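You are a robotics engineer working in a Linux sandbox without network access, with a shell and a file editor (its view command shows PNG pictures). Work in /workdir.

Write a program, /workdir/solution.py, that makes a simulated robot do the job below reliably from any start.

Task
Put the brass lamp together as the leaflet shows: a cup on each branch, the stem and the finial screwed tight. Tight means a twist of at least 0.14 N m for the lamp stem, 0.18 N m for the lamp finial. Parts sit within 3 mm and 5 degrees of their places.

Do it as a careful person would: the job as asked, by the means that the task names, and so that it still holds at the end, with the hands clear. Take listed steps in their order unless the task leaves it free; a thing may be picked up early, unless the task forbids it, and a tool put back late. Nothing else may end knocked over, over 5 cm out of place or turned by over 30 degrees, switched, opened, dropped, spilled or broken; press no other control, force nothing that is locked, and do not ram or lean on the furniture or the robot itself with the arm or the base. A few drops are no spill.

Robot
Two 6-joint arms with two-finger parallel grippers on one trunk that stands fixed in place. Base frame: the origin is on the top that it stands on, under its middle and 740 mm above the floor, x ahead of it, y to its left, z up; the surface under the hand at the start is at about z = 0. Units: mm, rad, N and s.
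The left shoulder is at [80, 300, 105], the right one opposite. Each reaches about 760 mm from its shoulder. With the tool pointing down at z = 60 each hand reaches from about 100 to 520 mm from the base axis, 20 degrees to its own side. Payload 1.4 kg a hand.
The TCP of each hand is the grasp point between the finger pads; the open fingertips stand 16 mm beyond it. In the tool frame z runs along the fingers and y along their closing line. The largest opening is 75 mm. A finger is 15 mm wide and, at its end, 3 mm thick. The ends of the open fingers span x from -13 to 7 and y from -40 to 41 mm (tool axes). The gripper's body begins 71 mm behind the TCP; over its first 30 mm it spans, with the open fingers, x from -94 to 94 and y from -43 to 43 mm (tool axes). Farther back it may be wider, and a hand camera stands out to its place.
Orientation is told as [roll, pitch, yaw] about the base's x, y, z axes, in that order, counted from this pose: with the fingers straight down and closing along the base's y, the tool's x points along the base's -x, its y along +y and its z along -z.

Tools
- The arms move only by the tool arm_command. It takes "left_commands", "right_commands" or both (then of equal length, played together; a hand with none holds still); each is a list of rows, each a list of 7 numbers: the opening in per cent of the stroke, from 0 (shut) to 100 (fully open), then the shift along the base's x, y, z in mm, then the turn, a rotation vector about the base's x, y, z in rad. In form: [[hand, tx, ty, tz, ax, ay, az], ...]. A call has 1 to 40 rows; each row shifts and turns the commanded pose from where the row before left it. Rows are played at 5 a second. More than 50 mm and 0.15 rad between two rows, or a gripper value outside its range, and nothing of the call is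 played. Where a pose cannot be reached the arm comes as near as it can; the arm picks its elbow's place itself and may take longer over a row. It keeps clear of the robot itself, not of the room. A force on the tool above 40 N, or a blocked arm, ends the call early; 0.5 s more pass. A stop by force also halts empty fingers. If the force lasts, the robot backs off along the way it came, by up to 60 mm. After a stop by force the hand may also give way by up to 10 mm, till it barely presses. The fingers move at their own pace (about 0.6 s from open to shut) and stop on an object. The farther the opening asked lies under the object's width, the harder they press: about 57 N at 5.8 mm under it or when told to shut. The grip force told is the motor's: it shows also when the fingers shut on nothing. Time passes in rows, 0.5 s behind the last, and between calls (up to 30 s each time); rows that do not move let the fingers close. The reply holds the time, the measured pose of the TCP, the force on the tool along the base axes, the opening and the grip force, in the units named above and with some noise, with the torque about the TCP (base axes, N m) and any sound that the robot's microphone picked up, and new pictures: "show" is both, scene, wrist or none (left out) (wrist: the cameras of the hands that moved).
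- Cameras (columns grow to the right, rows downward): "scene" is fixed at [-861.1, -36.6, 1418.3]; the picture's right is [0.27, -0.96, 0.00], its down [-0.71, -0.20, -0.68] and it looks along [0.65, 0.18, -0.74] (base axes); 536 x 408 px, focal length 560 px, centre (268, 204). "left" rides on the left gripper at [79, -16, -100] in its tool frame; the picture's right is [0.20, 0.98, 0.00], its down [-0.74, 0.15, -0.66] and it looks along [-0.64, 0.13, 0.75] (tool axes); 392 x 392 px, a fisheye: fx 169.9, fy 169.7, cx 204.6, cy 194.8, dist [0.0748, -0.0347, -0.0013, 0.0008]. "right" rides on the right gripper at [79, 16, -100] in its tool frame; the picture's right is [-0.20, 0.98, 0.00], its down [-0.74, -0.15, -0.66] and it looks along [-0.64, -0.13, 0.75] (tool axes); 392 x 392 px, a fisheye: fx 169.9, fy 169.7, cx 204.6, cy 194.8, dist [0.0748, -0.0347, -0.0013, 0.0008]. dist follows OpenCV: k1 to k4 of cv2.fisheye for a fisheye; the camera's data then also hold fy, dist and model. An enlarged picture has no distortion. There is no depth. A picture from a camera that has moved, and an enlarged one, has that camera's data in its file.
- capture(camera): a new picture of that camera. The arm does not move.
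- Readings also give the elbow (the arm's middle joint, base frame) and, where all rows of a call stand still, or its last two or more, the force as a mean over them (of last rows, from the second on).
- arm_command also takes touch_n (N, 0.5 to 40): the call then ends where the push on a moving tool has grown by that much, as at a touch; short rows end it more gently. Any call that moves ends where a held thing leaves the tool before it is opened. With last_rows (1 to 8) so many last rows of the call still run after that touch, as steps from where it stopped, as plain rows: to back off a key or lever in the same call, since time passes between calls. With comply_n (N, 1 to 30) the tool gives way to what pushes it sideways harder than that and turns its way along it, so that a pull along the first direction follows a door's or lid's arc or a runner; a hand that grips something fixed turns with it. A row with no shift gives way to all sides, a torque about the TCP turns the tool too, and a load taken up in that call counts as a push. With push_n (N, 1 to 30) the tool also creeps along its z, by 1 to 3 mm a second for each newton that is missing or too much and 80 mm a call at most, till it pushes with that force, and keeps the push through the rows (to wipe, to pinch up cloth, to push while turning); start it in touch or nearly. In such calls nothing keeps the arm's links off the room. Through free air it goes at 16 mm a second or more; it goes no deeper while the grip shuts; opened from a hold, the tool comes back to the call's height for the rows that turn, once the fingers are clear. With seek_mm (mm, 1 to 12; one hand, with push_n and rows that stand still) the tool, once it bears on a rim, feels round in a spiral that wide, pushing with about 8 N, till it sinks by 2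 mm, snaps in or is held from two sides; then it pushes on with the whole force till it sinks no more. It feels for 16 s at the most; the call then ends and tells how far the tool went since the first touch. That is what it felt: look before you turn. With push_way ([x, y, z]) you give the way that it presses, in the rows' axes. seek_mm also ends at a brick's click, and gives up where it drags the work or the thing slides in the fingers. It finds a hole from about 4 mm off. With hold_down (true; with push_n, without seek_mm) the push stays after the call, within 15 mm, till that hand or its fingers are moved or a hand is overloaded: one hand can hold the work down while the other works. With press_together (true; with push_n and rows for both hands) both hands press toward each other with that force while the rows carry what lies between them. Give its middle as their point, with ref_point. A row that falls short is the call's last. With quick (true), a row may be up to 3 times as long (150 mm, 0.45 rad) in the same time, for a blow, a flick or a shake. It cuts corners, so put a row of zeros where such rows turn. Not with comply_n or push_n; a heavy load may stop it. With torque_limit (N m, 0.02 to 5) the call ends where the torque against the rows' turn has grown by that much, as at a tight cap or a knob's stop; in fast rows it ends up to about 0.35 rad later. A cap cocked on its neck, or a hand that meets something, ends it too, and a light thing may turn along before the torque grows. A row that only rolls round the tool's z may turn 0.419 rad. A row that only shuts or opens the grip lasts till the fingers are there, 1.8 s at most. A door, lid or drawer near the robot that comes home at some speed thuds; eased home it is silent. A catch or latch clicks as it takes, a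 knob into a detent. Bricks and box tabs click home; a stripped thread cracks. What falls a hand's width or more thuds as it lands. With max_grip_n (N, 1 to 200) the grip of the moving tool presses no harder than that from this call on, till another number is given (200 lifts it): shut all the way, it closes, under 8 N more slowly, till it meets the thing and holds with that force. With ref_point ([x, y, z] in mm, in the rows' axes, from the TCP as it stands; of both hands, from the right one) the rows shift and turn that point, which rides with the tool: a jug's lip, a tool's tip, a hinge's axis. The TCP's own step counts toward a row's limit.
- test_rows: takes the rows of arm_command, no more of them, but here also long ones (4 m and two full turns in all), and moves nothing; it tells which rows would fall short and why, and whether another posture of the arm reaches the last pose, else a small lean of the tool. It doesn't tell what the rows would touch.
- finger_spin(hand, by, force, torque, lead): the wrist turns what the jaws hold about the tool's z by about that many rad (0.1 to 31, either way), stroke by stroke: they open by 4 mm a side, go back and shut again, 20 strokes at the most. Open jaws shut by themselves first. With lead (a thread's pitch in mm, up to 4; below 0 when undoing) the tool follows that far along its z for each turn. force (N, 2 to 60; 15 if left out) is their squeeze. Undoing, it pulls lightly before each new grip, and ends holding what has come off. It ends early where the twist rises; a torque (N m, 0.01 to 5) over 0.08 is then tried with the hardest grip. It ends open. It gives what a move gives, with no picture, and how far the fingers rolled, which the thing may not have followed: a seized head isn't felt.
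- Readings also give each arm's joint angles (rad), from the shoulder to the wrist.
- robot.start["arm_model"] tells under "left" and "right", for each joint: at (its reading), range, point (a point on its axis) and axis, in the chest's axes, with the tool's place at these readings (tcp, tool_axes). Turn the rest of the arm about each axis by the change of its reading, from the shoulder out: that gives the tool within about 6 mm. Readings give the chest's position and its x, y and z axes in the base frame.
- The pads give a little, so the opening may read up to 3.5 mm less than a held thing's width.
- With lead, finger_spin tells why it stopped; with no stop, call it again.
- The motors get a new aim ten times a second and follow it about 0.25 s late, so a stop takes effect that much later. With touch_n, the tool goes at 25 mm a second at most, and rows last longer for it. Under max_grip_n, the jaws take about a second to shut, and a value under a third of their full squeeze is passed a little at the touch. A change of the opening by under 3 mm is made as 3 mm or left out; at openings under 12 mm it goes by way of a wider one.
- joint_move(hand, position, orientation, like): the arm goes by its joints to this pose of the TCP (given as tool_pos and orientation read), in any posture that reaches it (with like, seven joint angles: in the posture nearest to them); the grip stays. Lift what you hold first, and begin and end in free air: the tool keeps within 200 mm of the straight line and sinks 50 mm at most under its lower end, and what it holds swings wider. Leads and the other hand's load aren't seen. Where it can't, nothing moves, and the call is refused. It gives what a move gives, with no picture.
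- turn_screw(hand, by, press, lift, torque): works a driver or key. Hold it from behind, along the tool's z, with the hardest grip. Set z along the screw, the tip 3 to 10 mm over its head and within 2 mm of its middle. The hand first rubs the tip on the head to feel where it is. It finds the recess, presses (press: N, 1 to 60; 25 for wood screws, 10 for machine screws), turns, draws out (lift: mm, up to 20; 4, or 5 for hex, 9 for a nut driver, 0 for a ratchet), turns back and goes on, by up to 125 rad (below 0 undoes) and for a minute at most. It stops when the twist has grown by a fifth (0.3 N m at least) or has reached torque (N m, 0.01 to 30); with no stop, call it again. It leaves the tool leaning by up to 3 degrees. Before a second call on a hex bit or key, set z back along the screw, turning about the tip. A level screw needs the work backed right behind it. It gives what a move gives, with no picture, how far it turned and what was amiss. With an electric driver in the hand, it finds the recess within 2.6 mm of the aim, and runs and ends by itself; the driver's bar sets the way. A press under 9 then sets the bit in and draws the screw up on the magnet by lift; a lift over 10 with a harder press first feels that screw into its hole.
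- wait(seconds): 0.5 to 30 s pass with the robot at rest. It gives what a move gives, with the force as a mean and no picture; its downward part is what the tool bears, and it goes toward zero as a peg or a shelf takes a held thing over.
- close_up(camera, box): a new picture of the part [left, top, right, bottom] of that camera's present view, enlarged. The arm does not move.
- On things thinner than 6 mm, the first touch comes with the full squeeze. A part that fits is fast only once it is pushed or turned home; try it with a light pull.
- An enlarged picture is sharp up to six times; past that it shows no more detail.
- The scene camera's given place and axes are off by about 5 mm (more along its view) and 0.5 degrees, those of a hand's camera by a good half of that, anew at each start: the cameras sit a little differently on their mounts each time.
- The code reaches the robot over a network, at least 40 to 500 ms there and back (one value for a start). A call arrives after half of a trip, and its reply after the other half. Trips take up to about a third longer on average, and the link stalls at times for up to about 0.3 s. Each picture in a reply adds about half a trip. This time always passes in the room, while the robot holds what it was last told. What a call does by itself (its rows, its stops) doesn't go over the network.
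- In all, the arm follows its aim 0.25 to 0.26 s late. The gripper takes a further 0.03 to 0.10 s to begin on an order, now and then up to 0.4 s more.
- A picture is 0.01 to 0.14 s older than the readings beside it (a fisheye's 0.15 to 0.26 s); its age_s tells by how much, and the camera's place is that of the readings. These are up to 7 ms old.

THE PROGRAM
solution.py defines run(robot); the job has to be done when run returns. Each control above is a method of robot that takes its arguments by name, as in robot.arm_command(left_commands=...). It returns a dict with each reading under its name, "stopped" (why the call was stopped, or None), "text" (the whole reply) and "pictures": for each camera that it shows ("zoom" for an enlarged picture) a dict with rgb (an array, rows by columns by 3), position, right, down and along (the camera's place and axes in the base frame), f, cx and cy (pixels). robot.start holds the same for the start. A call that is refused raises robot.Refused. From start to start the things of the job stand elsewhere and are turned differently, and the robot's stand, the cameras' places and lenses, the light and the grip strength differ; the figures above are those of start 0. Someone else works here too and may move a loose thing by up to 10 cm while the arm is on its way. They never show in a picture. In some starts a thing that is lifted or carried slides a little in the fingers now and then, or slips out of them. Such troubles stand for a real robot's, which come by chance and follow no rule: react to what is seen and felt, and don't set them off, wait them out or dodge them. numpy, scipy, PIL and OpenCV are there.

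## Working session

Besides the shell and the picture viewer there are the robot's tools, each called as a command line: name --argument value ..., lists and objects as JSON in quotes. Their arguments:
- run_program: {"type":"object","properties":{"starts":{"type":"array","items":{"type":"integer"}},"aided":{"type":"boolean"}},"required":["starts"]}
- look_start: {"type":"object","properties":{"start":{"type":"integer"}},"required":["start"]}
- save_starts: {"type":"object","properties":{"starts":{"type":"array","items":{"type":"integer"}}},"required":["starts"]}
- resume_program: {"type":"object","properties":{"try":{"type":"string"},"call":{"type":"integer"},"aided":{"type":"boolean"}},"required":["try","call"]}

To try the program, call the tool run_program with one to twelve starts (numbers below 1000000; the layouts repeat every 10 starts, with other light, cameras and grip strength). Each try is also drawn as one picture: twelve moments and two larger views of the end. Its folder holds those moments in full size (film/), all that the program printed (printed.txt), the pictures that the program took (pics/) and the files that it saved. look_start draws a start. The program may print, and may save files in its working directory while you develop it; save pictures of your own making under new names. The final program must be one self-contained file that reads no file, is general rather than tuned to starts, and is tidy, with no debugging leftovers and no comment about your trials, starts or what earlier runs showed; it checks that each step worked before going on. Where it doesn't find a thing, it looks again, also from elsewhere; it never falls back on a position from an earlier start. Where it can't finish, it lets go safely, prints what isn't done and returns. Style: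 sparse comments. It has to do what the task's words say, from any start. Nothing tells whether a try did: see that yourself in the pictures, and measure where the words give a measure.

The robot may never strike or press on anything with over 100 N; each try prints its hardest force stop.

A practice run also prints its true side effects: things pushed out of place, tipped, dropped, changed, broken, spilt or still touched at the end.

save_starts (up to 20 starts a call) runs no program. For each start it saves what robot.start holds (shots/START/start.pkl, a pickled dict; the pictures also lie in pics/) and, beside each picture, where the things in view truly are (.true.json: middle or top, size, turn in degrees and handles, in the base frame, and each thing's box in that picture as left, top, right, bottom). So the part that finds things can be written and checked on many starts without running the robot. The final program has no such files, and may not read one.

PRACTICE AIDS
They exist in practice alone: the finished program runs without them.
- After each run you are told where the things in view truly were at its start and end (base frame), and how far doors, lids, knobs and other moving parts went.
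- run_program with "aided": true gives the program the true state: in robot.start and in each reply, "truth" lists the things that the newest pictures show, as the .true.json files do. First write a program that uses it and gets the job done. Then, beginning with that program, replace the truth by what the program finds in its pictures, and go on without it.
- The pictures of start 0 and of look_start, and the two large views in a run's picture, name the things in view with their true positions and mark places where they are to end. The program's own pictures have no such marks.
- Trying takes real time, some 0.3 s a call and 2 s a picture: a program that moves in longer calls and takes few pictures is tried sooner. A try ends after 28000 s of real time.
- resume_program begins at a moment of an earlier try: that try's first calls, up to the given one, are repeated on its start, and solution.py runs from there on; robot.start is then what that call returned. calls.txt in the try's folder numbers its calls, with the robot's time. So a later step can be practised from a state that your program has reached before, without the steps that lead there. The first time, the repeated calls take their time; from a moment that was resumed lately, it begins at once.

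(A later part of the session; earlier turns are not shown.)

```bash
cd /workdir; cat src/f_arm.py src/g_world.py src/h_moves.py
```

```text
# ---------------------------------------------------------------- an arm

WANDER = np.array([.07, .06, .06, .1, .1, .1]) * DEG


class Arm:
    """Readings, commands and the errors between the read and the true pose of one arm."""

    def __init__(self, robot, belief, side):
        self.robot, self.belief, self.side = robot, belief, side
        self.told_base = shift(60, 300 * SIDES[side], 105)
        self.base = Frame(belief, None, self.told_base, spread(2, (.5, 1.1, .4)))
        # joint offsets, their give under load, a shift of the tool, and offsets that change with each move
        self.errors = np.zeros(21)
        self.errors[9:11] = .5 * DEG
        sizes = np.r_[.4, .6, .6, 3.5, 2, 2.5, 0, .25, .2, .3, .35, .2] * DEG
        self.index = belief.add(self, np.diag(np.r_[sizes, 11, 6, 5, WANDER] ** 2))
        self.q, self.held, self.load, self.calibrated = None, None, 0., False
        self.note(robot.start)
        self.aim, self.opening = self.read.copy(), self.width
        self.view = View(robot.start['pictures'][side])
        self.mount = inv(self.read) @ self.view.T
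        self.camera = Frame(belief, self, self.mount, spread(2.5, .4))

    def nudge(self, d):
        self.errors += d

    def weight(self, frames):
        """The torque of the hand's weight and its load about each joint (N m)."""
        mass = np.array([-44, 0, -90, 1.]) + self.load * np.array([0, 0, 0, 1])
        lever = frames[..., 6:, :3, :] @ mass - mass[3] * frames[..., :6, :3, 3]
        return (np.cross(lever, [0, 0, -.01]) * joint_axes(frames)).sum(-1)

    def loosen(self, factor):
        part = slice(self.index.stop - 6, self.index.stop)
        self.belief.P[part, part] += factor * np.diag(WANDER ** 2)

    def offsets(self, q):
        e, frames = self.errors, chain(self.told_base, q)
        return e[:6] + e[6:12] * self.weight(frames) + joint_steps(frames) @ e[12:15] + e[15:]

    def lagging(self, q):
        """How many rows the joints need to follow each step of a list of readings."""
        steps = joint_steps(chain(self.told_base, q)) @ self.errors[12:15]
        return np.nan_to_num(np.abs(np.diff(steps, axis=0)).max(1)) / .02

    def frames(self, q):
        """The true frames of the links at the joint readings q."""
        return chain(self.base.T, q + self.offsets(q))

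    def joints(self, T, rounds=1):
        """The joint readings at which the tool truly has the pose T."""
        aim = shift(*-self.errors[12:15]) @ T
        for _ in range(rounds):
            q = solve(self.base.T, aim) - self.errors[:6]
            aim = T @ np.linalg.inv(self.frames(q)[..., 6, :, :]) @ aim
        bent = solve(self.base.T, T)[..., 2:3] > .36
        return np.where(bent, solve(self.base.T, aim) - self.errors[:6], np.nan)

    @property
    def T(self):
        return self.frames(self.q)[6]

    def jacobian(self):
        frames, told = self.frames(self.q), chain(self.told_base, self.q)
        screws = np.c_[np.cross(frames[:6, :3, 3], joint_axes(frames)), joint_axes(frames)].T
        J = self.base.jacobian()
        J[:, self.index] = np.c_[screws, screws * self.weight(told), screws @ joint_steps(told), screws]
        return J

    def balls(self, q, opening):
        """The hand and the links as balls, for any array of joint readings."""
        frames = self.frames(q)
        hand = moved(frames[..., 6, :, :], hand_balls(opening, self.mount[:3, 3]))
        return np.concatenate([hand] + [moved(frames[..., k, :, :], b) for k, b in LIMBS.items()], -2)

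    def set_read(self, T):
        q = solve(self.told_base, T)
        if np.isnan(q).any():
            return
        if self.q is not None:
            travel = np.abs(q - self.q)
            keep = np.exp(-travel / .3 - norm(travel) / 2)
            P, part = self.belief.P, slice(self.index.stop - 6, self.index.stop)
            self.errors[15:] *= keep
            P[part] *= keep[:, None]
            P[:, part] *= keep
            P[part, part] += np.diag(WANDER ** 2 * (1 - keep ** 2))
        self.read, self.q = T, q

    def note(self, reply):
        reading = {key[len(self.side) + 1:]: value for key, value in reply.items() if key.startswith(self.side + '_')}
        self.set_read(pose(Rotation.from_euler('xyz', reading['orientation']).as_matrix() @ DOWN, reading['tool_pos']))
        self.width, self.squeeze = reading['grip_width'], reading['gripper_force']
        self.force = np.array(reading.get('mean force', reading['contact_force']))
        self.torque = np.array(reading['wrist_torque'])

    def rows(self, poses, openings=None):
        """The argument that commands these read poses, a row each."""
        per_cent = np.clip(100 * np.broadcast_to(openings or self.opening, len(poses)) / STROKE, 0, 100)
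        return {self.side + '_commands': [np.r_[hand, b[:3, 3] - a[:3, 3], rotvec(b[:3, :3] @ a[:3, :3].T)].tolist()
                                          for hand, a, b in zip(per_cent, [self.aim] + poses, poses)]}

    def send(self, poses, openings=None, **options):
        reply = self.robot.arm_command(**self.rows(poses, openings), **options)
        self.note(reply)
        stopped = reply['stopped'] or next((key for key in reply if 'out of reach' in key), None)
        self.aim = self.read.copy() if stopped else poses[-1]
        return stopped

    def accepts(self, poses):
        """Tells whether the robot would go all the way through these read poses."""
        some = poses[::-1][::1 + len(poses) // 38][::-1]
        return not any('fall short' in key for key in self.robot.test_rows(**self.rows(some)))

    def play(self, poses, rest=0, trust=.5, **options):
        """Commands the read poses, a row each; tells why the call was stopped, if it was."""
        poses = poses + poses[-1:] * rest
        for first in range(0, len(poses), 40):
            if stopped := self.send(poses[first:first + 40], **options):
                return stopped
        lag = untwist(inv(self.aim) @ self.read)
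        self.aim = self.aim @ twist(lag * trust * np.repeat([1, .5], 3))

    def paced(self, start, goal, mm):
        """The read poses of a straight joint move, a row each, easing in and out."""
        dense = densify(np.array([start, goal]), .01)
        T = chain(self.told_base, dense)[:, 6]
        turn = norm(Rotation.from_matrix(T[1:, :3, :3] @ T[:-1, :3, :3].transpose(0, 2, 1)).as_rotvec())
        cost = np.max([norm(np.diff(T[:, :3, 3], axis=0)) / mm, turn / .12, np.abs(np.diff(dense, axis=0)).max(1) / .15,
                       self.lagging(dense)], 0)
        length = np.r_[0, np.cumsum(cost + 1e-9)]
        ramp = np.arange(1, int(length[-1]) + 3.)
        pace = np.minimum(1, .4 * np.minimum(ramp, ramp[::-1]))
        while pace.sum() < length[-1]:
            pace = np.insert(pace, len(pace) // 2, 1.)
        share = np.interp(np.cumsum(pace) / pace.sum() * length[-1], length, np.linspace(0, 1, len(dense)))
        return list(chain(self.told_base, start + share[:, None] * (goal - start))[:, 6])

    def course(self, path):
        """The read poses that lead through a list of joint readings."""
        start = solve(self.told_base, self.aim)
        path = [self.q if np.isnan(start).any() else start, *path]
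        return [T for a, b in zip(path, path[1:]) for T in self.paced(a, b, 26 if self.held else 40)]

    def glide(self, *goals, mm=8., rad=.05, **options):
        """Moves the tool along straight lines through true poses."""
        q = self.joints(np.array(goals), 3)
        if leeway(q).min() < -.025:
            return 'out of reach'
        poses = [self.aim]
        for goal, rows in zip(chain(self.told_base, q)[:, 6], self.lagging(np.vstack([self.q, q]))):
            start = poses[-1]
            d = untwist(inv(start) @ goal)
            n = int(np.ceil(max(norm(d[:3]) / mm, norm(d[3:]) / rad, rows, 1e-3)))
            poses += [start @ twist(d * k / n) for k in range(1, n + 1)]
        return self.play(poses[1:], **options)

    def open(self, opening):
        self.opening = min(opening, STROKE)
        self.send([self.aim] * 3)

    def shut(self, width):
        """Closes gently on something of this width, then grips; tells whether it is there."""
        self.opening = 0
        self.send([self.aim] * 5, [width + 4, max(width - 2.5, 0), 0, 0, 0])
        trace('gripped', width, self.width, self.squeeze)
        return max(width - 6, 1.5) < self.width < width + 4

    def hold(self, thing):
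        self.held, self.load, self.held_width = thing, MASS[thing.kind] if thing else 0., self.width

    def still_holds(self):
        return self.width > max(1.5, .4 * self.held_width)


def densify(path, step):
    counts = np.ceil(np.abs(np.diff(path, axis=0)).max(1) / step + 1e-9).astype(int)
    return np.vstack([path[:1]] + [np.linspace(a, b, n + 1)[1:] for a, b, n in zip(path, path[1:], counts)])
# ---------------------------------------------------------------- the room

SURFACE = {kind: shape.surface(3. if shape.radius > 100 else 2.) for kind, shape in SHAPES.items()}
LEAFLET_POINTS, CAN_POINTS = LEAFLET.surface(7.), CAN_BERTH.surface(7.)
TREES = {kind: cKDTree(points) for kind, points in SURFACE.items()}
CARGO = {kind: np.pad(shape.surface(5.), ((0, 0), (0, 1))) for kind, shape in SHAPES.items()}


def about(shape, T, cov):
    """A covariance of moves about a shape's middle along the table's axes, as one of its twists."""
    A = adjoint(inv(T) @ shift(*apply(T, shape.middle)))
    return A @ cov @ A.T


class Thing(Frame):
    def __init__(self, belief, kind, T, cov):
        super().__init__(belief, None, T, cov)
        self.kind, self.seat, self.seats = kind, None, {}
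        self.propped, self.handy, self.moves, self.trust = False, False, 0, 1.

    @property
    def shape(self):
        return SHAPES[self.kind]

    @property
    def middle(self):
        return apply(self.T, self.shape.middle)

    @property
    def lift(self):
        """How far it must be raised to come free."""
        return JOINTS[self.kind][2] + 12 if isinstance(self.parent, Thing) else 25

    def moved_from(self, T):
        ends = self.shape.hull if self.kind == 'branch' else self.shape.hull * EZ
        return norm(apply(self.T, ends) - apply(T, ends)).max()

    def freedom(self, mm, degrees):
        """The covariance of a small move; a thing on the table stays on it."""
        flat = not (self.parent or self.propped)
        return about(self.shape, self.T, spread(mm * np.array([1, 1, .02 ** flat]), degrees * np.array([.02 ** flat, .02 ** flat, 1])))


class World:
    def __init__(self, robot):
        self.robot, self.belief = robot, Belief()
        self.arms = {side: Arm(robot, self.belief, side) for side in SIDES}
        self.view = View(robot.start['pictures']['scene'])
        self.camera = Frame(self.belief, None, self.view.T, spread((5, 5, 9), .55))
        self.table = Frame(self.belief, None, np.eye(4), spread(0, 0))
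        self.things, self.rng = [], np.random.default_rng(1)
        self.leaflet = self.wall = self.edges = self.last_seen = None
        # the tool's pose in the step under way, those at which steps failed, and the failures in a row
        self.attempt, self.failed, self.setbacks = None, [], 0
        # the grasps in which a part has swung round
        self.blamed = []

    @property
    def foot(self):
        return next((t for t in self.things if t.kind == 'foot'), None)

    @property
    def held(self):
        return [arm.held for arm in self.arms.values() if arm.held]

    @property
    def props(self):
        cans = [apply(t.T, CAN_POINTS) for t in self.things if t.kind == 'can']
        return cans + ([apply(self.leaflet.T, LEAFLET_POINTS)] if self.leaflet else [])

    @property
    def planes(self):
        return [np.r_[-self.wall.T[:3, 0], self.wall.T[:3, 0] @ self.wall.T[:3, 3]]] if self.wall else []

    @property
    def focus(self):
        return self.foot.middle if self.foot else np.mean([t.middle for t in self.things] + [[350, 0, 60]], 0)

    def other(self, arm):
        return next(a for a in self.arms.values() if a is not arm)

    def forget(self, thing):
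        """Drops a thing that is not where it was believed to be."""
        self.things.remove(thing)
        self.last_seen = thing.middle
        if thing.seat:
            thing.seat.part, thing.seat.done = None, False

    def margin(self, points):
        """How far points lie inside the table's edge."""
        return -(points[..., :2] @ self.edges[:, :2].T + self.edges[:, 2]).max(-1)

    def enlarge(self, arm, points, border=.12):
        """A close-up of these points from an arm's camera or (None) the scene's."""
        eye = arm or self
        box = eye.view.box_for(apply(inv(eye.camera.T), points), border)
        reply = self.robot.close_up(camera=arm.side if arm else 'scene', box=box.tolist())
        view = View(reply['pictures']['zoom'])
        if arm:
            arm.set_read(view.T @ inv(arm.mount))
        return view

    def blockers(self, camera, thing):
        """What may stand between a camera and a thing."""
        back, eye = inv(camera.T), camera.T[:3, 3]
        ray = unit(thing.middle - eye)
        others = [(t.shape, back @ t.T) for t in self.things if t is not thing
                  and norm(np.cross(t.middle - eye, ray)) < t.shape.radius + thing.shape.radius]
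        balls = np.vstack([arm.balls(arm.q, arm.width) for arm in self.arms.values()])
        near = norm(np.cross(balls[:, :3] - eye, ray)) < balls[:, 3] + thing.shape.radius
        return others + [(Balls(balls[near] + [0, 0, 0, .7]), back)]

    def study(self, arm, view, thing, least=.42):
        """Fits a thing in a picture and takes the fit in, if it is good."""
        camera = (arm or self).camera
        others = self.blockers(camera, thing)
        for again in (False, True):
            prior, cov = self.belief.expect(camera, thing)
            sight = np.r_[inv(prior)[:3, 3], 0, 0, 0]
            noise = spread(.12, .15) + np.outer(sight, sight) * (.003 if arm else .006) ** 2
            found = fit(view, thing.shape, prior, cov + noise, others)
            d = untwist(inv(prior) @ found.T)
            found.surprise = np.sqrt(d @ np.linalg.solve(cov + noise, d))
            found.good = found.quality > least
            trace('study', self, arm, view, thing, prior, found)
            if again or not found.good or found.surprise < 3.5:
                break
            for mover in {arm, thing.parent} & set(self.arms.values()):
                mover.loosen(found.surprise ** 2 / 4)
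            if arm and thing.kind in MASS and not thing.parent and found.surprise > 4.5:
                thing.propped = True
                thing.loosen(thing.freedom(2, 3))
            thing.loosen(thing.freedom(.1 * found.surprise, .15 * found.surprise))
        if found.good:
            self.belief.absorb(camera, thing, found.T, found.info, noise)
        return found

    def outline(self, arm, thing):
        """Points that enclose a thing, wherever it may be."""
        _, cov = self.belief.expect((arm or self).camera, thing)
        doubt = 2 * np.sqrt(np.diag(cov)[:3].max())
        hull = thing.shape.hull
        return apply(thing.T, hull + doubt * unit(hull - thing.shape.middle))

    def look(self, arm, *things, points=None, least=.42):
        view = self.enlarge(arm, np.vstack([self.outline(arm, t) for t in things]) if points is None else points)
        return [self.study(arm, view, t, least).good for t in things]


class Space:
    """Tells how far an arm, with what it holds, stays clear of the rest."""

    def __init__(self, world, arm, without=(), extra=()):
        self.arm, self.planes, self.failed, self.blamed, self.shy = arm, world.planes, world.failed, world.blamed, 0
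        things = [t for t in world.things if t not in without and t is not arm.held]
        self.parts = cKDTree(np.vstack([apply(t.T, SURFACE[t.kind]) for t in things] + list(extra) + [[0, 0, -999]]))
        self.props = cKDTree(np.vstack(world.props + [[0, 0, -999]]))
        other = world.other(arm)
        rest = moved(other.frames(other.q)[0], LIMBS[0]) if other in without else other.balls(other.q, other.width)
        self.balls = np.vstack([rest + [0, 0, 0, 14], moved(other.told_base, PLINTH) + [0, 0, 0, 6], MAST])

    def gap(self, balls, far=30.):
        """The clearance of any array of sets of balls, up to far."""
        centres, radii = balls[..., :3], balls[..., 3]
        gaps = np.minimum(centres[..., 2] - radii + np.where((radii > 0) & (radii < 4), 4, 1.5), far)
        for plane in self.planes:
            gaps = np.minimum(gaps, centres @ plane[:3] + plane[3] - radii)
        for group in (radii < 6, radii >= 6):
            if group.any():
                reach = radii[group].max() + far
                for tree, doubt in ((self.parts, 0), (self.props, 4)):
                    d = tree.query(centres[group], distance_upper_bound=reach + doubt)[0]
                    gaps[group] = np.minimum(gaps[group], d - radii[group] - doubt)
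        flat = centres.reshape(-1, 3)
        low, high = flat.min(0) - 50 - far, flat.max(0) + 50 + far
        near = self.balls[((self.balls[:, :3] + self.balls[:, 3:] > low) & (self.balls[:, :3] - self.balls[:, 3:] < high)).all(1)]
        if len(near):
            d = cdist(flat, near[:, :3]) - near[:, 3]
            gaps = np.minimum(gaps, d.min(1).reshape(radii.shape) - radii - 8)
        return gaps.min(-1)

    def clearance(self, q, opening, cargo=None, far=30.):
        """The clearance at joint readings q; cargo are balls in the tool's frame."""
        arm, q = self.arm, np.atleast_2d(q)
        frames = arm.frames(q)
        hand = hand_balls(opening, arm.mount[:3, 3])
        balls = moved(frames[:, 6], hand if cargo is None else np.vstack([hand, cargo]))
        limbs = {k: moved(frames[:, k], b) for k, b in LIMBS.items()}
        gaps = self.gap(np.concatenate([balls, limbs[1], limbs[2], limbs[3]], 1), far)
        coarse = np.concatenate([balls[:, :2 * len(FINGER):7], balls[:, 2 * len(FINGER):len(hand)], balls[:, len(hand)::9]], 1)
        coarse = coarse[:, coarse[0, :, 3] < 30]
        # the robot keeps a margin of its own round its body
        fixed = np.vstack([MAST[:8], moved(arm.told_base, PLINTH)])
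        own = [limbs[0], limbs[1], limbs[2][:, :-2], np.broadcast_to(fixed, (len(q), *fixed.shape))]
        own = np.concatenate([b + [0, 0, 0, m + self.shy] for b, m in zip(own, (26, 14, 5, 14))], 1)
        d = norm(coarse[:, :, None, :3] - own[:, None, :, :3]) - coarse[:, :, None, 3] - own[:, None, :, 3]
        return np.minimum(gaps, 4 * d.min((1, 2)))


def cargo_of(thing, grip):
    return moved(grip, CARGO[thing.kind])


def waypoints(arm, ends, rng):
    """Joint readings above, behind and between the two ends of a move."""
    poses = []
    for _ in range(260):
        share = rng.choice([0, 1, rng.random()])
        T = arm.frames(ends[0] + share * (ends[1] - ends[0]))[6]
        out, size = unit((T[:3, 3] - arm.base.T[:3, 3]) * [1, 1, 0]), rng.uniform(.1, 1)
        turn = rot(np.cross(out, EZ) * rng.uniform(0, size) + rng.normal(size=3) * .15 * size)
        step = EZ * rng.uniform(100, 240) - out * rng.uniform(-40, 160) + rng.normal(size=3) * 50
        poses.append(pose(turn @ T[:3, :3], T[:3, 3] + size * step))
    for T in arm.frames(ends)[:, 6]:
        poses += [shift(*d * way) @ T for d in (20, 45, 80) for way in (EZ, -T[:3, 2], unit(EZ - T[:3, 2]))]
    lifted = [q + [0, -back, back - up, up / 2, 0, 0] for q in ends for back, up in ((.15, .1), (.3, .25), (.55, .45))]
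    stray = ends[rng.integers(2, size=60)] + rng.normal(size=(60, 6)) * [.4, .3, .3, .4, .3, .5] - [0, .3, 0, 0, 0, 0]
    q = np.vstack([arm.joints(np.array(poses), 0), np.clip(np.vstack([lifted, stray]), LOW + .05, HIGH - .05)])
    return q[leeway(q) > .02]


def find_path(space, start, goal, opening, cargo):
    """A list of joint readings from start to goal that keeps clear, or None."""
    ends, rng = np.array([start, goal]), np.random.default_rng()

    def height(q):
        balls = moved(space.arm.frames(q)[:, 6], hand_balls(opening, space.arm.mount[:3, 3]))
        return (balls[..., 2] - balls[..., 3]).min(1)

    tight, low = space.clearance(ends, opening, cargo) - .5, height(ends) - 2

    def usable(q, margin):
        away = np.abs(q[:, None] - ends).max(2)
        need = np.minimum((tight + 3 * margin * np.maximum(away - .03, 0)).min(1), margin)
        floor = np.minimum((low + 12 * margin * np.maximum(away - .12, 0)).min(1), 62)
        return (height(q) >= floor) & (space.clearance(q, opening, cargo, margin) >= need)

    def free(a, b, margin):
        q = densify(np.array([a, b]), .035)
        return all(usable(q[k::4], margin).all() for k in (2, 0, 1, 3) if k < len(q))

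    def way_out(q):
        for _ in range(9):
            steps = q + unit(rng.normal(size=(40, 6))) * [.07, .07, .09, .14, .14, .14]
            gaps = space.clearance(steps, opening, cargo, 32)
            best = np.argmax(gaps + .1 * np.minimum(height(steps), 90) - 99 * (leeway(steps) < 0))
            yield (q := steps[best])
            if gaps[best] > 30:
                break

    if free(start, goal, 14):
        return [start, goal]
    for margin in (14, 11, 7):
        q = waypoints(space.arm, ends, rng)
        q = np.vstack([ends, *way_out(start), *way_out(goal)] + [part[usable(part, margin + 3)] for part in np.array_split(q, 8)])
        cost, excess = norm((q[:, None] - q) * [1.3, 1.3, 1, .6, .5, .3]), np.maximum(height(q) - low.max() - 30, 0)
        cost = cost + .4 * cost ** 2 + .1 + .002 * (excess[:, None] + excess)
        cost[0, 1] = cost[1, 0] = np.inf
        checked = set()
        for _ in range(150):
            before, path = dijkstra(cost, indices=0, return_predecessors=True)[1], [1]
            while before[path[0]] >= 0:
                path.insert(0, before[path[0]])
            if path[0] != 0:
                break
            for a, b in set(zip(path, path[1:])) - checked:
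                if not free(q[a], q[b], margin):
                    alike = np.exp(-(norm(q - q[a])[:, None] ** 2 + norm(q - q[b]) ** 2) / .2)
                    cost += .3 * (alike + alike.T)
                    cost[a, b] = cost[b, a] = np.inf
                    break
                checked.add((a, b))
            else:
                for k in path[1:-1]:
                    if free(q[path[path.index(k) - 1]], q[path[path.index(k) + 1]], margin + 2):
                        path.remove(k)
                return list(q[path])
# ---------------------------------------------------------------- moving about

FOLDED = ((-.5, 1.75, 1.3, np.pi / 2, 0), (-.75, 1.9, 1.45, np.pi / 2, 0))


class Trouble(Exception):
    """A step did not work."""


def must(stopped):
    if stopped:
        raise Trouble(stopped)


def travel(world, arm, goal):
    """Takes the arm to the joint readings goal on a free path; a folded arm swings round high up."""
    cargo = cargo_of(arm.held, arm.held.local) if arm.held else None
    space, opening = Space(world, arm), max(arm.opening, arm.width)
    folded = [min(norm(np.array(FOLDED) - q[1:])) < .15 for q in (arm.q, goal)]
    via = np.r_[goal[0], arm.q[1:]] if folded[0] else np.r_[arm.q[0], goal[1:]]
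    for space.shy in (0, 12, 25):
        path = None
        if any(folded) and abs(goal[0] - arm.q[0]) > .5 and space.clearance(via, opening, cargo)[0] > 20:
            legs = [find_path(space, a, b, opening, cargo) for a, b in ((arm.q, via), (via, goal))]
            path = legs[0] + legs[1][1:] if all(legs) else None
        path = path or find_path(space, arm.q, goal, opening, cargo)
        if path is None:
            break
        poses = arm.course(path[1:])
        if arm.accepts(poses):
            return must(arm.play(poses, rest=1))
        trace('refused path', space.shy)
    raise Trouble('no free path')


def viewpoints(world, arm, target, distance, margin, height):
    """Joint readings from which the camera sees the target past the fingers."""
    rng, poses = world.rng, []
    for _ in range(200):
        R = rz(heading(target - arm.base.T[:3, 3]) + rng.normal() * .7) @ ry(-rng.uniform(0, 1.2)) @ rz(rng.uniform(-1.9, 1.9)) @ DOWN
        ray = unit([rng.uniform(-.4, .15), rng.uniform(-.3, .3), 1])
        poses.append(pose(R, target - R @ (arm.mount[:3, 3] + ray * rng.uniform(*distance))))
    q = arm.joints(np.array(poses))
    q = q[leeway(q) > .08]
    balls = arm.balls(q, arm.opening)[:, :2 * len(FINGER) + len(PALM) + 9]
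    q = q[(balls[..., 2] - balls[..., 3]).min(1) > height]
    return q[Space(world, arm).clearance(q, arm.opening, far=margin + 5) > margin] if len(q) else q


def go_to_any(world, arm, choices):
    for q in choices[:4]:
        try:
            travel(world, arm, q)
            return True
        except Trouble:
            pass
    return False


def calibrate(world, arm):
    """Looks at the foot from varied postures to learn the arm's errors."""
    seen, good = [arm.q], 0
    for _ in range(16):
        q = viewpoints(world, arm, world.foot.middle, *(((200, 330), 45, 100) if good < 2 else ((170, 300), 25, 80)))
        if len(q) and go_to_any(world, arm, q[np.argsort(.45 * norm(q - arm.q) - cdist(q, seen).min(1))]):
            seen.append(arm.q)
            good += world.look(arm, world.foot)[0]
        if good == 10:
            break
    if good < 4:
        raise Trouble('the hand camera does not see the foot')
    arm.calibrated = True
    trace('calibrated', arm.side, good, arm.errors[:12] / DEG, arm.errors[12:15], untwist(inv(arm.told_base) @ arm.base.T) / [1, 1, 1, DEG, DEG, DEG])


def prepare(world, arm):
    """Calibrates an arm before its first work; tells whether that was due."""
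    if arm.calibrated:
        return False
    make_room(world, arm, world.foot.middle)
    calibrate(world, arm)
    return True


def crowding(balls, place):
    """How near, seen from above, the raised parts of an arm come to a place."""
    return np.where(balls[..., 2] > 190, norm(balls[..., :2] - place[:2]) - balls[..., 3], 999).min(-1)


def park(world, arm, least=0., places=()):
    """Folds an arm up out of the way of the lamp and these places, swung round by at least least."""
    q = np.array([(a, *rest) for a in np.arange(-120, 121, 15) * DEG for rest in FOLDED])
    q = q[(Space(world, arm).clearance(q, arm.opening, far=45) > 40) & (np.abs(q[:, 0] - arm.q[0]) >= least)]
    balls = arm.balls(q, arm.opening)
    busy = np.array([world.focus, world.other(arm).base.T[:3, 3] / 3 + [150, 0, 0]])
    room = norm(balls[:, :, None, :2] - busy[:, :2]).min((1, 2))
    sights = world.focus + world.rng.normal(size=(60, 3)) * [70, 70, 40]
    cost = [Balls(b).hides(world.camera.T[:3, 3], sights).mean() for b in balls] - np.minimum(room, 300) / 200 + .3 * np.abs(q[:, 0])
    cost -= .15 * (np.abs(q - arm.q).max(1) < .1)
    for place in places:
        cost += 3 * np.maximum(1 - crowding(balls, place) / 150, 0)
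    if len(q) and np.abs(arm.q - q[np.argmin(cost)]).max() > .1:
        go_to_any(world, arm, q[np.argsort(cost)])


def make_room(world, arm, *places):
    """Parks the other arm if it is near these places."""
    other = world.other(arm)
    way = np.vstack([beads(arm.base.T[:3, 3], p, 50) for p in places])
    balls = other.balls(other.q, other.width)
    if cdist(balls[:2 * len(FINGER) + len(PALM), :2], way[:, :2]).min() < 200 or min(crowding(balls, p) for p in places) < 120:
        park(world, other, places=places)


def settle(arm, goal, tolerance=.5, tries=4):
    """Brings the tool to the true pose goal in short, slow steps."""
    for _ in range(tries):
        must(arm.glide(goal, mm=2.5, rad=.03, trust=.7))
        if norm(arm.T[:3, 3] - goal[:3, 3]) < tolerance:
            break
```

```bash
cd /workdir; cat src/i_grasps.py src/j_handle.py
```

```text
# ---------------------------------------------------------------- choosing grasps

# where a part may be pinched: point, closing line, width, how far the faces reach round the point, merit
PINCHES = dict(
    branch=[((0, 0, 39), EY, 5.6, 5, 6), ((21, 0, 39), EY, 5.6, 3, 2), ((76.3, 0, 24), EY, 5.6, 3, -2),
            ((76.3, 0, 24), EX, 7.4, 2, -3), ((0, 0, 22), EX, 13.7, 2.5, -1),
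            ((21, 0, 39.3), EZ, 7.4, 2, -2), ((59, 0, 11.8), EZ, 7.3, 2.5, -2)]
    + [((76.3, 0, 36), rz(a * DEG) @ EX, 22, 0, -abs(a) / 20) for a in (-60, -30, 0, 30, 60, 90)]
    + [((76.3, 0, 43.5), rz(a * DEG) @ EX, 7.1, .5, -5) for a in range(0, 180, 45)],
    cup=[((0, 0, 28.5), EY, 45.5, 3, 4), ((0, 0, 3), EY, 23.8, 2, -6)],
    dish=[((0, 0, 6), EY, 59, 3, 4)],
    spacer=[((0, 0, 11), EY, 35.8, 3, 4), ((8, 0, 11), EZ, 22, 2, -3)],
    bowl=[((0, 0, 16), EY, 22, 2, 4)],
    stem=[((0, 0, 46), EY, 29, 2, 4), ((0, 0, 74), EY, 27.8, 1, 0), ((0, 0, 6), EY, 32, 2, -4), ((0, 0, 100), EY, 7, 1, -9)],
    finial=[((0, 0, 8), EY, 26, 2, 4), ((0, 0, 32), EY, 23.6, 1, 1), ((0, 0, 29), EZ, 58, 1, -7)],
)
# where on the pads: point in the tool's frame, its distance from their edges, merit
PADS = (((1, 0, 4), 6.3, 2), ((3, 0, 9), 4.3, 1), ((4, 0, 12.3), 3.3, -1), ((4.8, 0, 14.3), 1.7, -4))
SPINS = np.array([pose(rz(a)) for a in np.arange(0, 360, 10) * DEG])
SKEWS = np.array([-12, 12, -24, 24]) * DEG
CORNERS = np.array([(7.3, 0, 16, 1), (2.5, 0, 16, 1), (-92, 0, -50, 1)])
PLAY = 16.


class Grasps:
    """Tool poses G in a part's frame that pinch it."""

    def __init__(self, kind, G, width, merit, taken=False):
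        self.kind, self.G, self.width, self.merit, self.taken = kind, np.array(G), np.array(width), np.array(merit), taken


def grasps_of(kind):
    rows, tree = [], TREES[kind]
    for point, closing, width, slack, merit in PINCHES[kind]:
        balls = hand_balls(width + 7, np.array([79, 0, -100]))
        for line in (closing, -closing) if kind == 'branch' or closing is EZ else (closing,):
            for a in np.arange(0, 360, 10) * DEG:
                ahead = rot(line * a) @ (EX if closing is EZ else EZ)
                R = np.c_[np.cross(line, ahead), line, ahead]
                shown = R[:, 0] @ (SHAPES[kind].middle - point) > 15
                for pad, edge, bonus in PADS:
                    G = pose(R, point - R @ pad)
                    b = moved(G, balls)
                    if (tree.query(b[:, :3], distance_upper_bound=40)[0] - b[:, 3]).min() > 2.5:
                        rows.append((G, width, merit + bonus + 1.5 * shown - 4 * max(4.3 - edge - slack, 0)))
    return Grasps(kind, *zip(*rows))


GRASPS = {kind: grasps_of(kind) for kind in PINCHES}


def backed(T, distance):
    """Tool poses drawn back from a part, between straight up and along the fingers."""
    up = EZ - T[..., :3, 1] * T[..., 2:3, 1]
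    B = T.copy()
    B[..., :3, 3] += distance * unit(.8 * up - T[..., :3, 2])
    return B


def raised(T, height):
    return shift(z=height) @ T


class Stop:
    """The ways an arm can come to a part at the pose T with open fingers, and lift it by rise.

    tools[g, s] is grasp g in its variant s: spun about a round part, or askew on one that will turn into line."""

    def __init__(self, space, grasps, T, rise, askew=False):
        self.space, self.arm, self.grasps, self.T, self.rise = space, space.arm, grasps, T, rise
        kind = grasps.kind
        if kind != 'branch':
            T = T @ pose(rz(heading(T[2, :2]))) @ SPINS
        tools = T.reshape(-1, 4, 4) @ grasps.G[:, None]
        turns = [np.zeros(3)]
        if askew and (kind == 'branch' or kind in ('stem', 'finial') and abs(self.T[2, 2]) < .5):
            turns += [a * axis for a in SKEWS for axis in ([EZ, self.T[:3, 0]] if kind == 'branch' else [EZ])]
        self.skew = np.repeat(norm(np.array(turns)), tools.shape[1])
        pinch = tools[..., :3, :] @ [3, 0, 9, 1]
        tools = np.array([pose(rot(turn)) @ tools for turn in turns])
        tools[..., :3, 3] += pinch - tools[..., :3, :] @ [3, 0, 9, 1]
        tools = np.concatenate(tools, 1)
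        self.tools, self.hope, self.known = tools, np.full(tools.shape[:2], -np.inf), {}
        lowest = (tools[..., 2, :] @ CORNERS.T).min(-1) - np.abs(tools[..., 2, 1]) * (grasps.width[:, None] + PLAY) / 2
        bulk = np.minimum(tools[..., 2, :] @ [-44, 0, -120, 1] - 36, tools[..., 2, :] @ np.r_[self.arm.mount[:3, 3] + [6, 0, -7], 1] - 18)
        may = np.nonzero((lowest > -1) & (bulk > 0))
        room = np.full(len(may[0]), 9.)
        for way in (lambda t: raised(t, rise), lambda t: backed(t, 30), lambda t: t):
            may, room = tuple(k[room > .05] for k in may), room[room > .05]
            q = self.arm.joints(way(tools[may]), 0)
            room = np.minimum(room, leeway(q))
        self.hope[may] = np.where(room > .05, 16 * np.minimum(room, .25) - 8 * np.abs(tools[may][:, 2, 1]) - 1.5 * np.abs(q[:, 4] - 1.57)
                                  - .6 * np.abs(q[:, 5]) - 18 * self.skew[may[1]] - .15 * np.maximum(20 - bulk[may], 0), -np.inf)
        for F in space.failed:
            apart = 3 - (tools[..., :3, :3] * F[:3, :3]).sum((-1, -2))
            self.hope -= (6 * np.exp(-apart / .12) + 3 * np.exp(-apart / .8)) * (norm(tools[..., :3, 3] - F[:3, 3]) < 30)
        for G in [G for blamed, G in space.blamed if blamed == kind and not grasps.taken]:
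            apart = 3 - (grasps.G[:, :3, :3] * G[:3, :3]).sum((1, 2)) + (norm(grasps.G[:, :3, 3] - G[:3, 3]) / 25) ** 2
            self.hope -= 2.5 * np.exp(-apart / .8)[:, None]

    def opening(self, g, s):
        return min(self.grasps.width[g] + PLAY + 30 * self.skew[s], STROKE)

    def gap(self, g, s):
        if (g, s) not in self.known:
            T, opening = self.tools[g, s], self.opening(g, s)
            way = np.array([T, backed(T, 10), backed(T, 30), raised(T, self.rise)])
            balls = moved(inv(self.T) @ way[:3], hand_balls(opening, self.arm.mount[:3, 3]))
            gap = (TREES[self.grasps.kind].query(balls[..., :3], distance_upper_bound=30)[0] - balls[..., 3]).min() * 1.5
            gap = max(gap, 6) if self.grasps.taken else gap
            for part in (way[:1], way[2:]):
                if gap > 2.5:
                    q = self.arm.joints(part)
                    gap = min(gap, self.space.clearance(q, opening, far=10).min()) if leeway(q).min() > .03 else 0
            self.known[g, s] = gap
        return self.known[g, s]

    def best(self, g, least=-np.inf):
        """The score and the variant that suit grasp g best."""
        top, variant = least, None
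        for s in np.argsort(-self.hope[g])[:24]:
            if self.hope[g, s] + 7 <= top + .5 or self.hope[g, s] == -np.inf:
                break
            gap = self.gap(g, s)
            if gap > 2.5 and self.hope[g, s] + .7 * gap > top:
                top, variant = self.hope[g, s] + .7 * gap, s
        return top, variant

    def feasible(self, least=-27.):
        merit = self.grasps.merit
        return any(self.best(g, least - merit[g])[1] is not None for g in np.argsort(-merit - self.hope.max(1)))


class InHand:
    """Stands for the first stop when the thing is held already."""

    def __init__(self, arm):
        self.arm, self.hope = arm, np.zeros((1, 1))
        self.grasps = Grasps(arm.held.kind, [inv(arm.held.local)], [arm.width], [6], True)

    def best(self, g, least):
        return 7, 0


class Leg:
    """One carry: the grasp g that serves best at both stops, with its variants i and j."""

    def __init__(self, first, second, least=-20.):
        self.first, self.second, self.arm, self.score, self.g = first, second, first.arm, least, None
        merit = first.grasps.merit
        onward = second.hope.max(1) + 0 * merit
        hope = merit + first.hope.max(1) + onward
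        for g in np.argsort(-hope):
            if hope[g] + 14 <= self.score + 1:
                break
            a, i = first.best(g, self.score - merit[g] - onward[g] - 7)
            if i is not None:
                b, j = second.best(g, self.score - merit[g] - a)
                if j is not None:
                    self.score, self.g, self.i, self.j = merit[g] + a + b, g, i, j

    def __bool__(self):
        return self.g is not None
# ---------------------------------------------------------------- picking up and fitting

class Seat:
    """Where a part goes: on host at local, entered from depth above; a thread bites at the height bite."""

    def __init__(self, kind, host, local, depth=0., bite=0.):
        self.kind, self.host, self.local, self.depth, self.bite = kind, host, local, depth, bite
        self.part, self.done = None, False

    @property
    def T(self):
        return self.host.T @ self.local

    def offset(self, thing):
        """A part's sideways offset, its height and its tilt (with its turn, for a branch)."""
        D = inv(self.T) @ thing.T
        return norm(D[:2, 3]), D[2, 3], norm(rotvec(D)) if self.kind == 'branch' else angle(D[:3, 2], EZ)

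    def holds(self, thing, height=0.):
        aside, above, tilt = self.offset(thing)
        return aside < 2.5 and -2.5 < above < height + 2 and tilt < 4.5 * DEG


def sight(world, arm, thing):
    """Looks for a thing where it should be, then a little farther round."""
    if world.look(arm, thing)[0]:
        return True
    arm.loosen(8)
    for thing.propped in (thing.propped, True):
        thing.loosen(thing.freedom(4, 7))
        if world.look(arm, thing)[0] or world.look(None, thing)[0]:
            return True
    return False


def approach(world, arm, thing, tool, opening):
    """Brings the open fingers round a thing; the tool's pose follows what is seen on the way."""
    planned, relative = thing.T, inv(thing.T) @ tool
    arm.opening, world.attempt = opening, tool
    far = arm.joints(np.array([backed(tool, 70), backed(tool, 50)]))
    stages = (70, 30, 12) if leeway(far).min() > .04 and Space(world, arm).clearance(far, opening).min() > 8 else (30, 12)
    travel(world, arm, arm.joints(backed(tool, stages[0])))
    for distance in stages:
        if distance != stages[0]:
            must(arm.glide(backed(thing.T @ relative, distance), rest=1))
        if not (sight(world, arm, thing) if distance == stages[0] else world.look(arm, thing)[0] or sight(world, arm, thing)):
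            if not thing.seat:
                world.forget(thing)
            raise Trouble(f'the {thing.kind} is not where it was')
        if thing.moved_from(planned) > 7:
            world.attempt = None
            raise Trouble(f'the {thing.kind} has moved')
    must(arm.glide(thing.T @ relative, mm=4))
    world.look(arm, thing)
    settle(arm, thing.T @ relative, .8, 3)


def pick(world, leg, thing):
    arm, stop, g = leg.arm, leg.first, leg.g
    approach(world, arm, thing, stop.tools[g, leg.i], stop.opening(g, leg.i))
    if not arm.shut(stop.grasps.width[g]):
        arm.open(max(stop.opening(g, leg.i), arm.width + 6))
        arm.glide(backed(arm.T, 30))
        thing.loosen(thing.freedom(3, 5))
        raise Trouble(f'missed the {thing.kind}')
    askew = stop.skew[leg.i] / DEG
    thing.reset(arm, inv(stop.grasps.G[g]), spread(1.2 + .12 * askew, 2 + .25 * askew))
    thing.moves += 1
    arm.hold(thing)
    must(arm.glide(*[raised(arm.T, stop.rise * k / 4) for k in range(1, 5)], mm=6.5, rest=1))
    check_hold(world, arm, False)
    if norm(rotvec(stop.grasps.G[g] @ thing.local)) > (7 + askew / 2) * DEG and thing.kind == 'branch':
        world.blamed = world.blamed[-5:] + [(thing.kind, stop.grasps.G[g])]
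    trace('in hand', untwist(stop.grasps.G[g] @ thing.local) / [1, 1, 1, DEG, DEG, DEG], arm.width, arm.force)


def check_hold(world, arm, strict=True, shaken=False):
    """Sees how the held thing sits in the fingers now; it may have slid on the pads or swung between them."""
    thing, seen = arm.held, False
    if not arm.still_holds():
        raise Trouble(f'lost the {thing.kind}')
    for mm, degrees in ((.4, 1.5), (3, 9), (6, 24))[shaken:]:
        A = adjoint(inv(thing.local) @ shift(3, 0, 9))
        if not seen:
            thing.loosen(A @ spread(mm * np.array([1, .3, 1]), degrees * np.array([.35, 1, .35])) @ A.T)
            seen = mm > 1 and world.look(None, thing, least=.5)[0]
            seen = world.look(arm, thing)[0] or seen
    if strict and not seen:
        raise Trouble(f'cannot see how the {thing.kind} is held')


def over(T, arm, near):
    """The tool's pose that holds the thing at the pose T, a round one spun so that the tool is like near."""
    thing = arm.held
    if thing.kind != 'branch':
        R = T[:3, :3].T @ near[:3, :3] @ thing.local[:3, :3]
        T = T @ pose(rz(np.arctan2(R[1, 0] - R[0, 1], R[0, 0] + R[1, 1])))
    return T @ inv(thing.local)


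def bring(world, arm, seat, near):
    """Carries the held thing to just above its seat; returns the tool's pose by the thing's height."""
    def goal(height):
        return over(raised(seat.T, height), arm, near)

    def usable(*heights):
        q = arm.joints(np.array([goal(h) for h in heights]))
        if leeway(q).min() < .01 or Space(world, arm).clearance(q, arm.width + 8).min() < .5:
            raise Trouble(f'the {arm.held.kind} cannot be set down as it is held')

    world.attempt = near
    usable(0, seat.depth + 16)
    travel(world, arm, arm.joints(goal(seat.depth + 16)))
    check_hold(world, arm, seat.host is not world.table)
    usable(0, seat.depth + 16)
    return goal


def line_up(world, arm, seat, goal):
    thing, host = arm.held, seat.host
    mouth = apply(seat.T, 22 * np.r_[np.eye(3), -np.eye(3)] + [0, 0, seat.depth])
    world.foot.loosen(world.foot.freedom(.3, .3))
    if not (world.look(arm, host)[0] | world.look(None, host)[0]):
        before = world.foot.T
        world.foot.loosen(world.foot.freedom(4, 4))
        if not (follow_foot(world) | world.look(arm, host)[0]) or norm(world.foot.T[:3, 3] - before[:3, 3]) > 12:
            raise Trouble(f'cannot see where the {thing.kind} goes')
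    for height in (6, 3):
        settle(arm, goal(seat.depth + height), .8, 2)
        points = np.vstack([mouth, apply(thing.T, thing.shape.hull)])
        view = world.enlarge(None, points)
        afar = world.study(None, view, thing)
        world.study(None, view, host)
        if not world.look(arm, thing, host, points=points)[0] or afar.count > 120 and afar.quality < .3:
            check_hold(world, arm, shaken=True)
    settle(arm, goal(seat.depth + 2), .45)
    trace('lined up', np.round(seat.offset(thing), 2))


def work_down(arm, seat, goal, height):
    """Lowers the held thing to a height; where it catches, it is eased round in small circles."""
    for radius in (0, 1.2, 2.2, 3.2):
        T = goal(height - 1.7 - .7 * radius)
        way = [shift(radius * np.cos(a), radius * np.sin(a)) @ T for a in np.arange(20 if radius else 0) * np.pi / 5]
        must(arm.glide(*way, T, mm=1.5 if height > seat.depth - 10 else 3, trust=0, rest=2))
        trace('lowered', height, radius, np.round(seat.offset(arm.held), 2), arm.force, arm.torque)
        aside, above, _ = seat.offset(arm.held)
        if aside > 4.5 or above < height + 1.3 and (radius or seat.depth - height > 3):
            return aside < 4.5
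    return False


def let_go(arm, away=30):
    arm.open(arm.width + PLAY - 2)
    arm.hold(None)
    if arm.glide(backed(arm.T, away), rest=1):
        arm.glide(raised(arm.T, 12), rest=1)


def insert(world, arm, seat, near):
    """Fits the held thing on its seat, lets go and sees that it sits there."""
    thing, goal = arm.held, bring(world, arm, seat, near)
    heights = [h for h in seat.depth - np.array([4, 8, 13, 24, 37, 50]) if h > seat.bite + 2] + [seat.bite]
    for _ in range(2):
        line_up(world, arm, seat, goal)
        if all(work_down(arm, seat, goal, height) for height in heights):
            break
        must(arm.glide(raised(arm.T, 1), goal(seat.depth + 14), mm=3, rest=1))
        arm.loosen(6)
        check_hold(world, arm, shaken=True)
    else:
        raise Trouble(f'the {thing.kind} does not go home')
    spun = inv(seat.T) @ thing.T
    thing.reset(seat.host, seat.local @ pose(rz(heading(spun[:3, 0]) * (thing.kind != 'branch')), (0, 0, seat.bite)),
                spread((.5, .5, 1.5), (1, 1, 1)))
    thing.seat, seat.part = seat, thing
    let_go(arm)
    seen = sight(world, arm, thing)
    trace('placed', thing.kind, seen, np.round(seat.offset(thing), 2))
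    if not seen:
        world.forget(thing)
        raise Trouble(f'the {thing.kind} did not stay on')
    world.look(None, thing)
    if not seat.holds(thing, seat.bite):
        thing.seat = seat.part = None
        raise Trouble(f'the {thing.kind} does not sit right')


def put_down(world, arm, T, near):
    thing, seat = arm.held, Seat(arm.held.kind, world.table, T)
    goal = bring(world, arm, seat, near)
    settle(arm, goal(5), .8, 2)
    world.look(arm, thing)
    must(arm.glide(goal(-1.5), mm=1.5, trust=0, rest=2))
    thing.propped = False
    thing.reset(None, goal(0) @ thing.local, spread(.1, .1))
    thing.loosen(thing.freedom(1.5, 3))
    let_go(arm)
    if all(abs(T[2, 2] - rest[2, 2]) > .02 for rest in RESTS[thing.kind]) or not sight(world, arm, thing):
        world.forget(thing)


def stroke_grasp(world, arm, thing):
    """The grasp that can be swung farthest round a thing: its score, the tool's first pose, the width and the arc."""
    stop = Stop(Space(world, arm, [thing, world.other(arm)]), GRASPS[thing.kind], thing.seat.T, 4)
    hope = stop.grasps.merit + .8 * np.minimum((stop.hope > -np.inf).sum(1), 14)
    best = (-np.inf, None, 0, 0)
    for g in np.argsort(-hope)[:60]:
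        if hope[g] <= best[0]:
            break
        free = [stop.hope[g, s] > -np.inf and stop.gap(g, s) > 3.5 for s in range(36)]
        n, s = max((next((n for n in range(14) if not free[s - n]), 14), s) for s in range(36))
        if n > 3 and stop.grasps.merit[g] + .8 * n > best[0]:
            best = (stop.grasps.merit[g] + .8 * n, stop.tools[g, s], stop.grasps.width[g], (n - 1) * 10 * DEG)
    return best


def screw(world, arm, thing, tool, width, arc):
    """Turns a thing down its thread, stroke by stroke, until it twice stops the hand with the full twist."""
    seat, opening, stops = thing.seat, width + PLAY - 2, 0
    limit = TIGHT[thing.kind] + .08
    make_room(world, arm, thing.middle)
    start = inv(seat.T) @ tool
    approach(world, arm, thing, raised(tool, seat.offset(thing)[1]), opening)

    def turned(a, down=0.):
        return seat.T @ pose(rz(-a), (0, 0, max(seat.offset(thing)[1], 0) - down)) @ start

    for _ in range(int((seat.bite / PITCH + 3) * 2 * np.pi / arc)):
        settle(arm, turned(0), .6, 2)
        if not arm.shut(width):
            raise Trouble(f'missed the {thing.kind}')
        angles = np.linspace(0, arc, int(arc / (.04 if stops else .09)) + 2)[1:]
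        before = arm.torque[2]
        stopped = arm.glide(*[turned(a, .4 + .3 * a) for a in angles], rad=.12, trust=0, rest=1, torque_limit=limit)
        went = np.clip(-heading((inv(seat.T) @ arm.T @ inv(start))[:3, 0]), 0, arc)
        trace('stroke', round(went / DEG), stopped, before, arm.torque, arm.width, np.round(seat.offset(thing), 2))
        arm.open(opening)
        thing.nudge(np.array([0, 0, -min(PITCH * went / (2 * np.pi), max(seat.offset(thing)[1], 0)), 0, 0, 0]))
        thing.loosen(spread((.1, .1, .3), .2))
        world.foot.loosen(world.foot.freedom(*((1.5, 2) if stopped else (.4, .4))))
        world.look(None, thing, world.foot)
        world.look(arm, thing)
        stops = stops + 1 if stopped and 'torque' in stopped and (went < .5 or not stops) else 0
        if stops >= 2 and seat.holds(thing, -.7):
            trace('tight', locals())
            let_go(arm)
            return
        if stops > 3:
            break
        must(arm.glide(*[turned(a) for a in np.linspace(went, 0, int(went / .13) + 2)[1:]], mm=12, rad=.14, rest=1))
    let_go(arm)
    raise Trouble(f'the {thing.kind} does not get tight')
```

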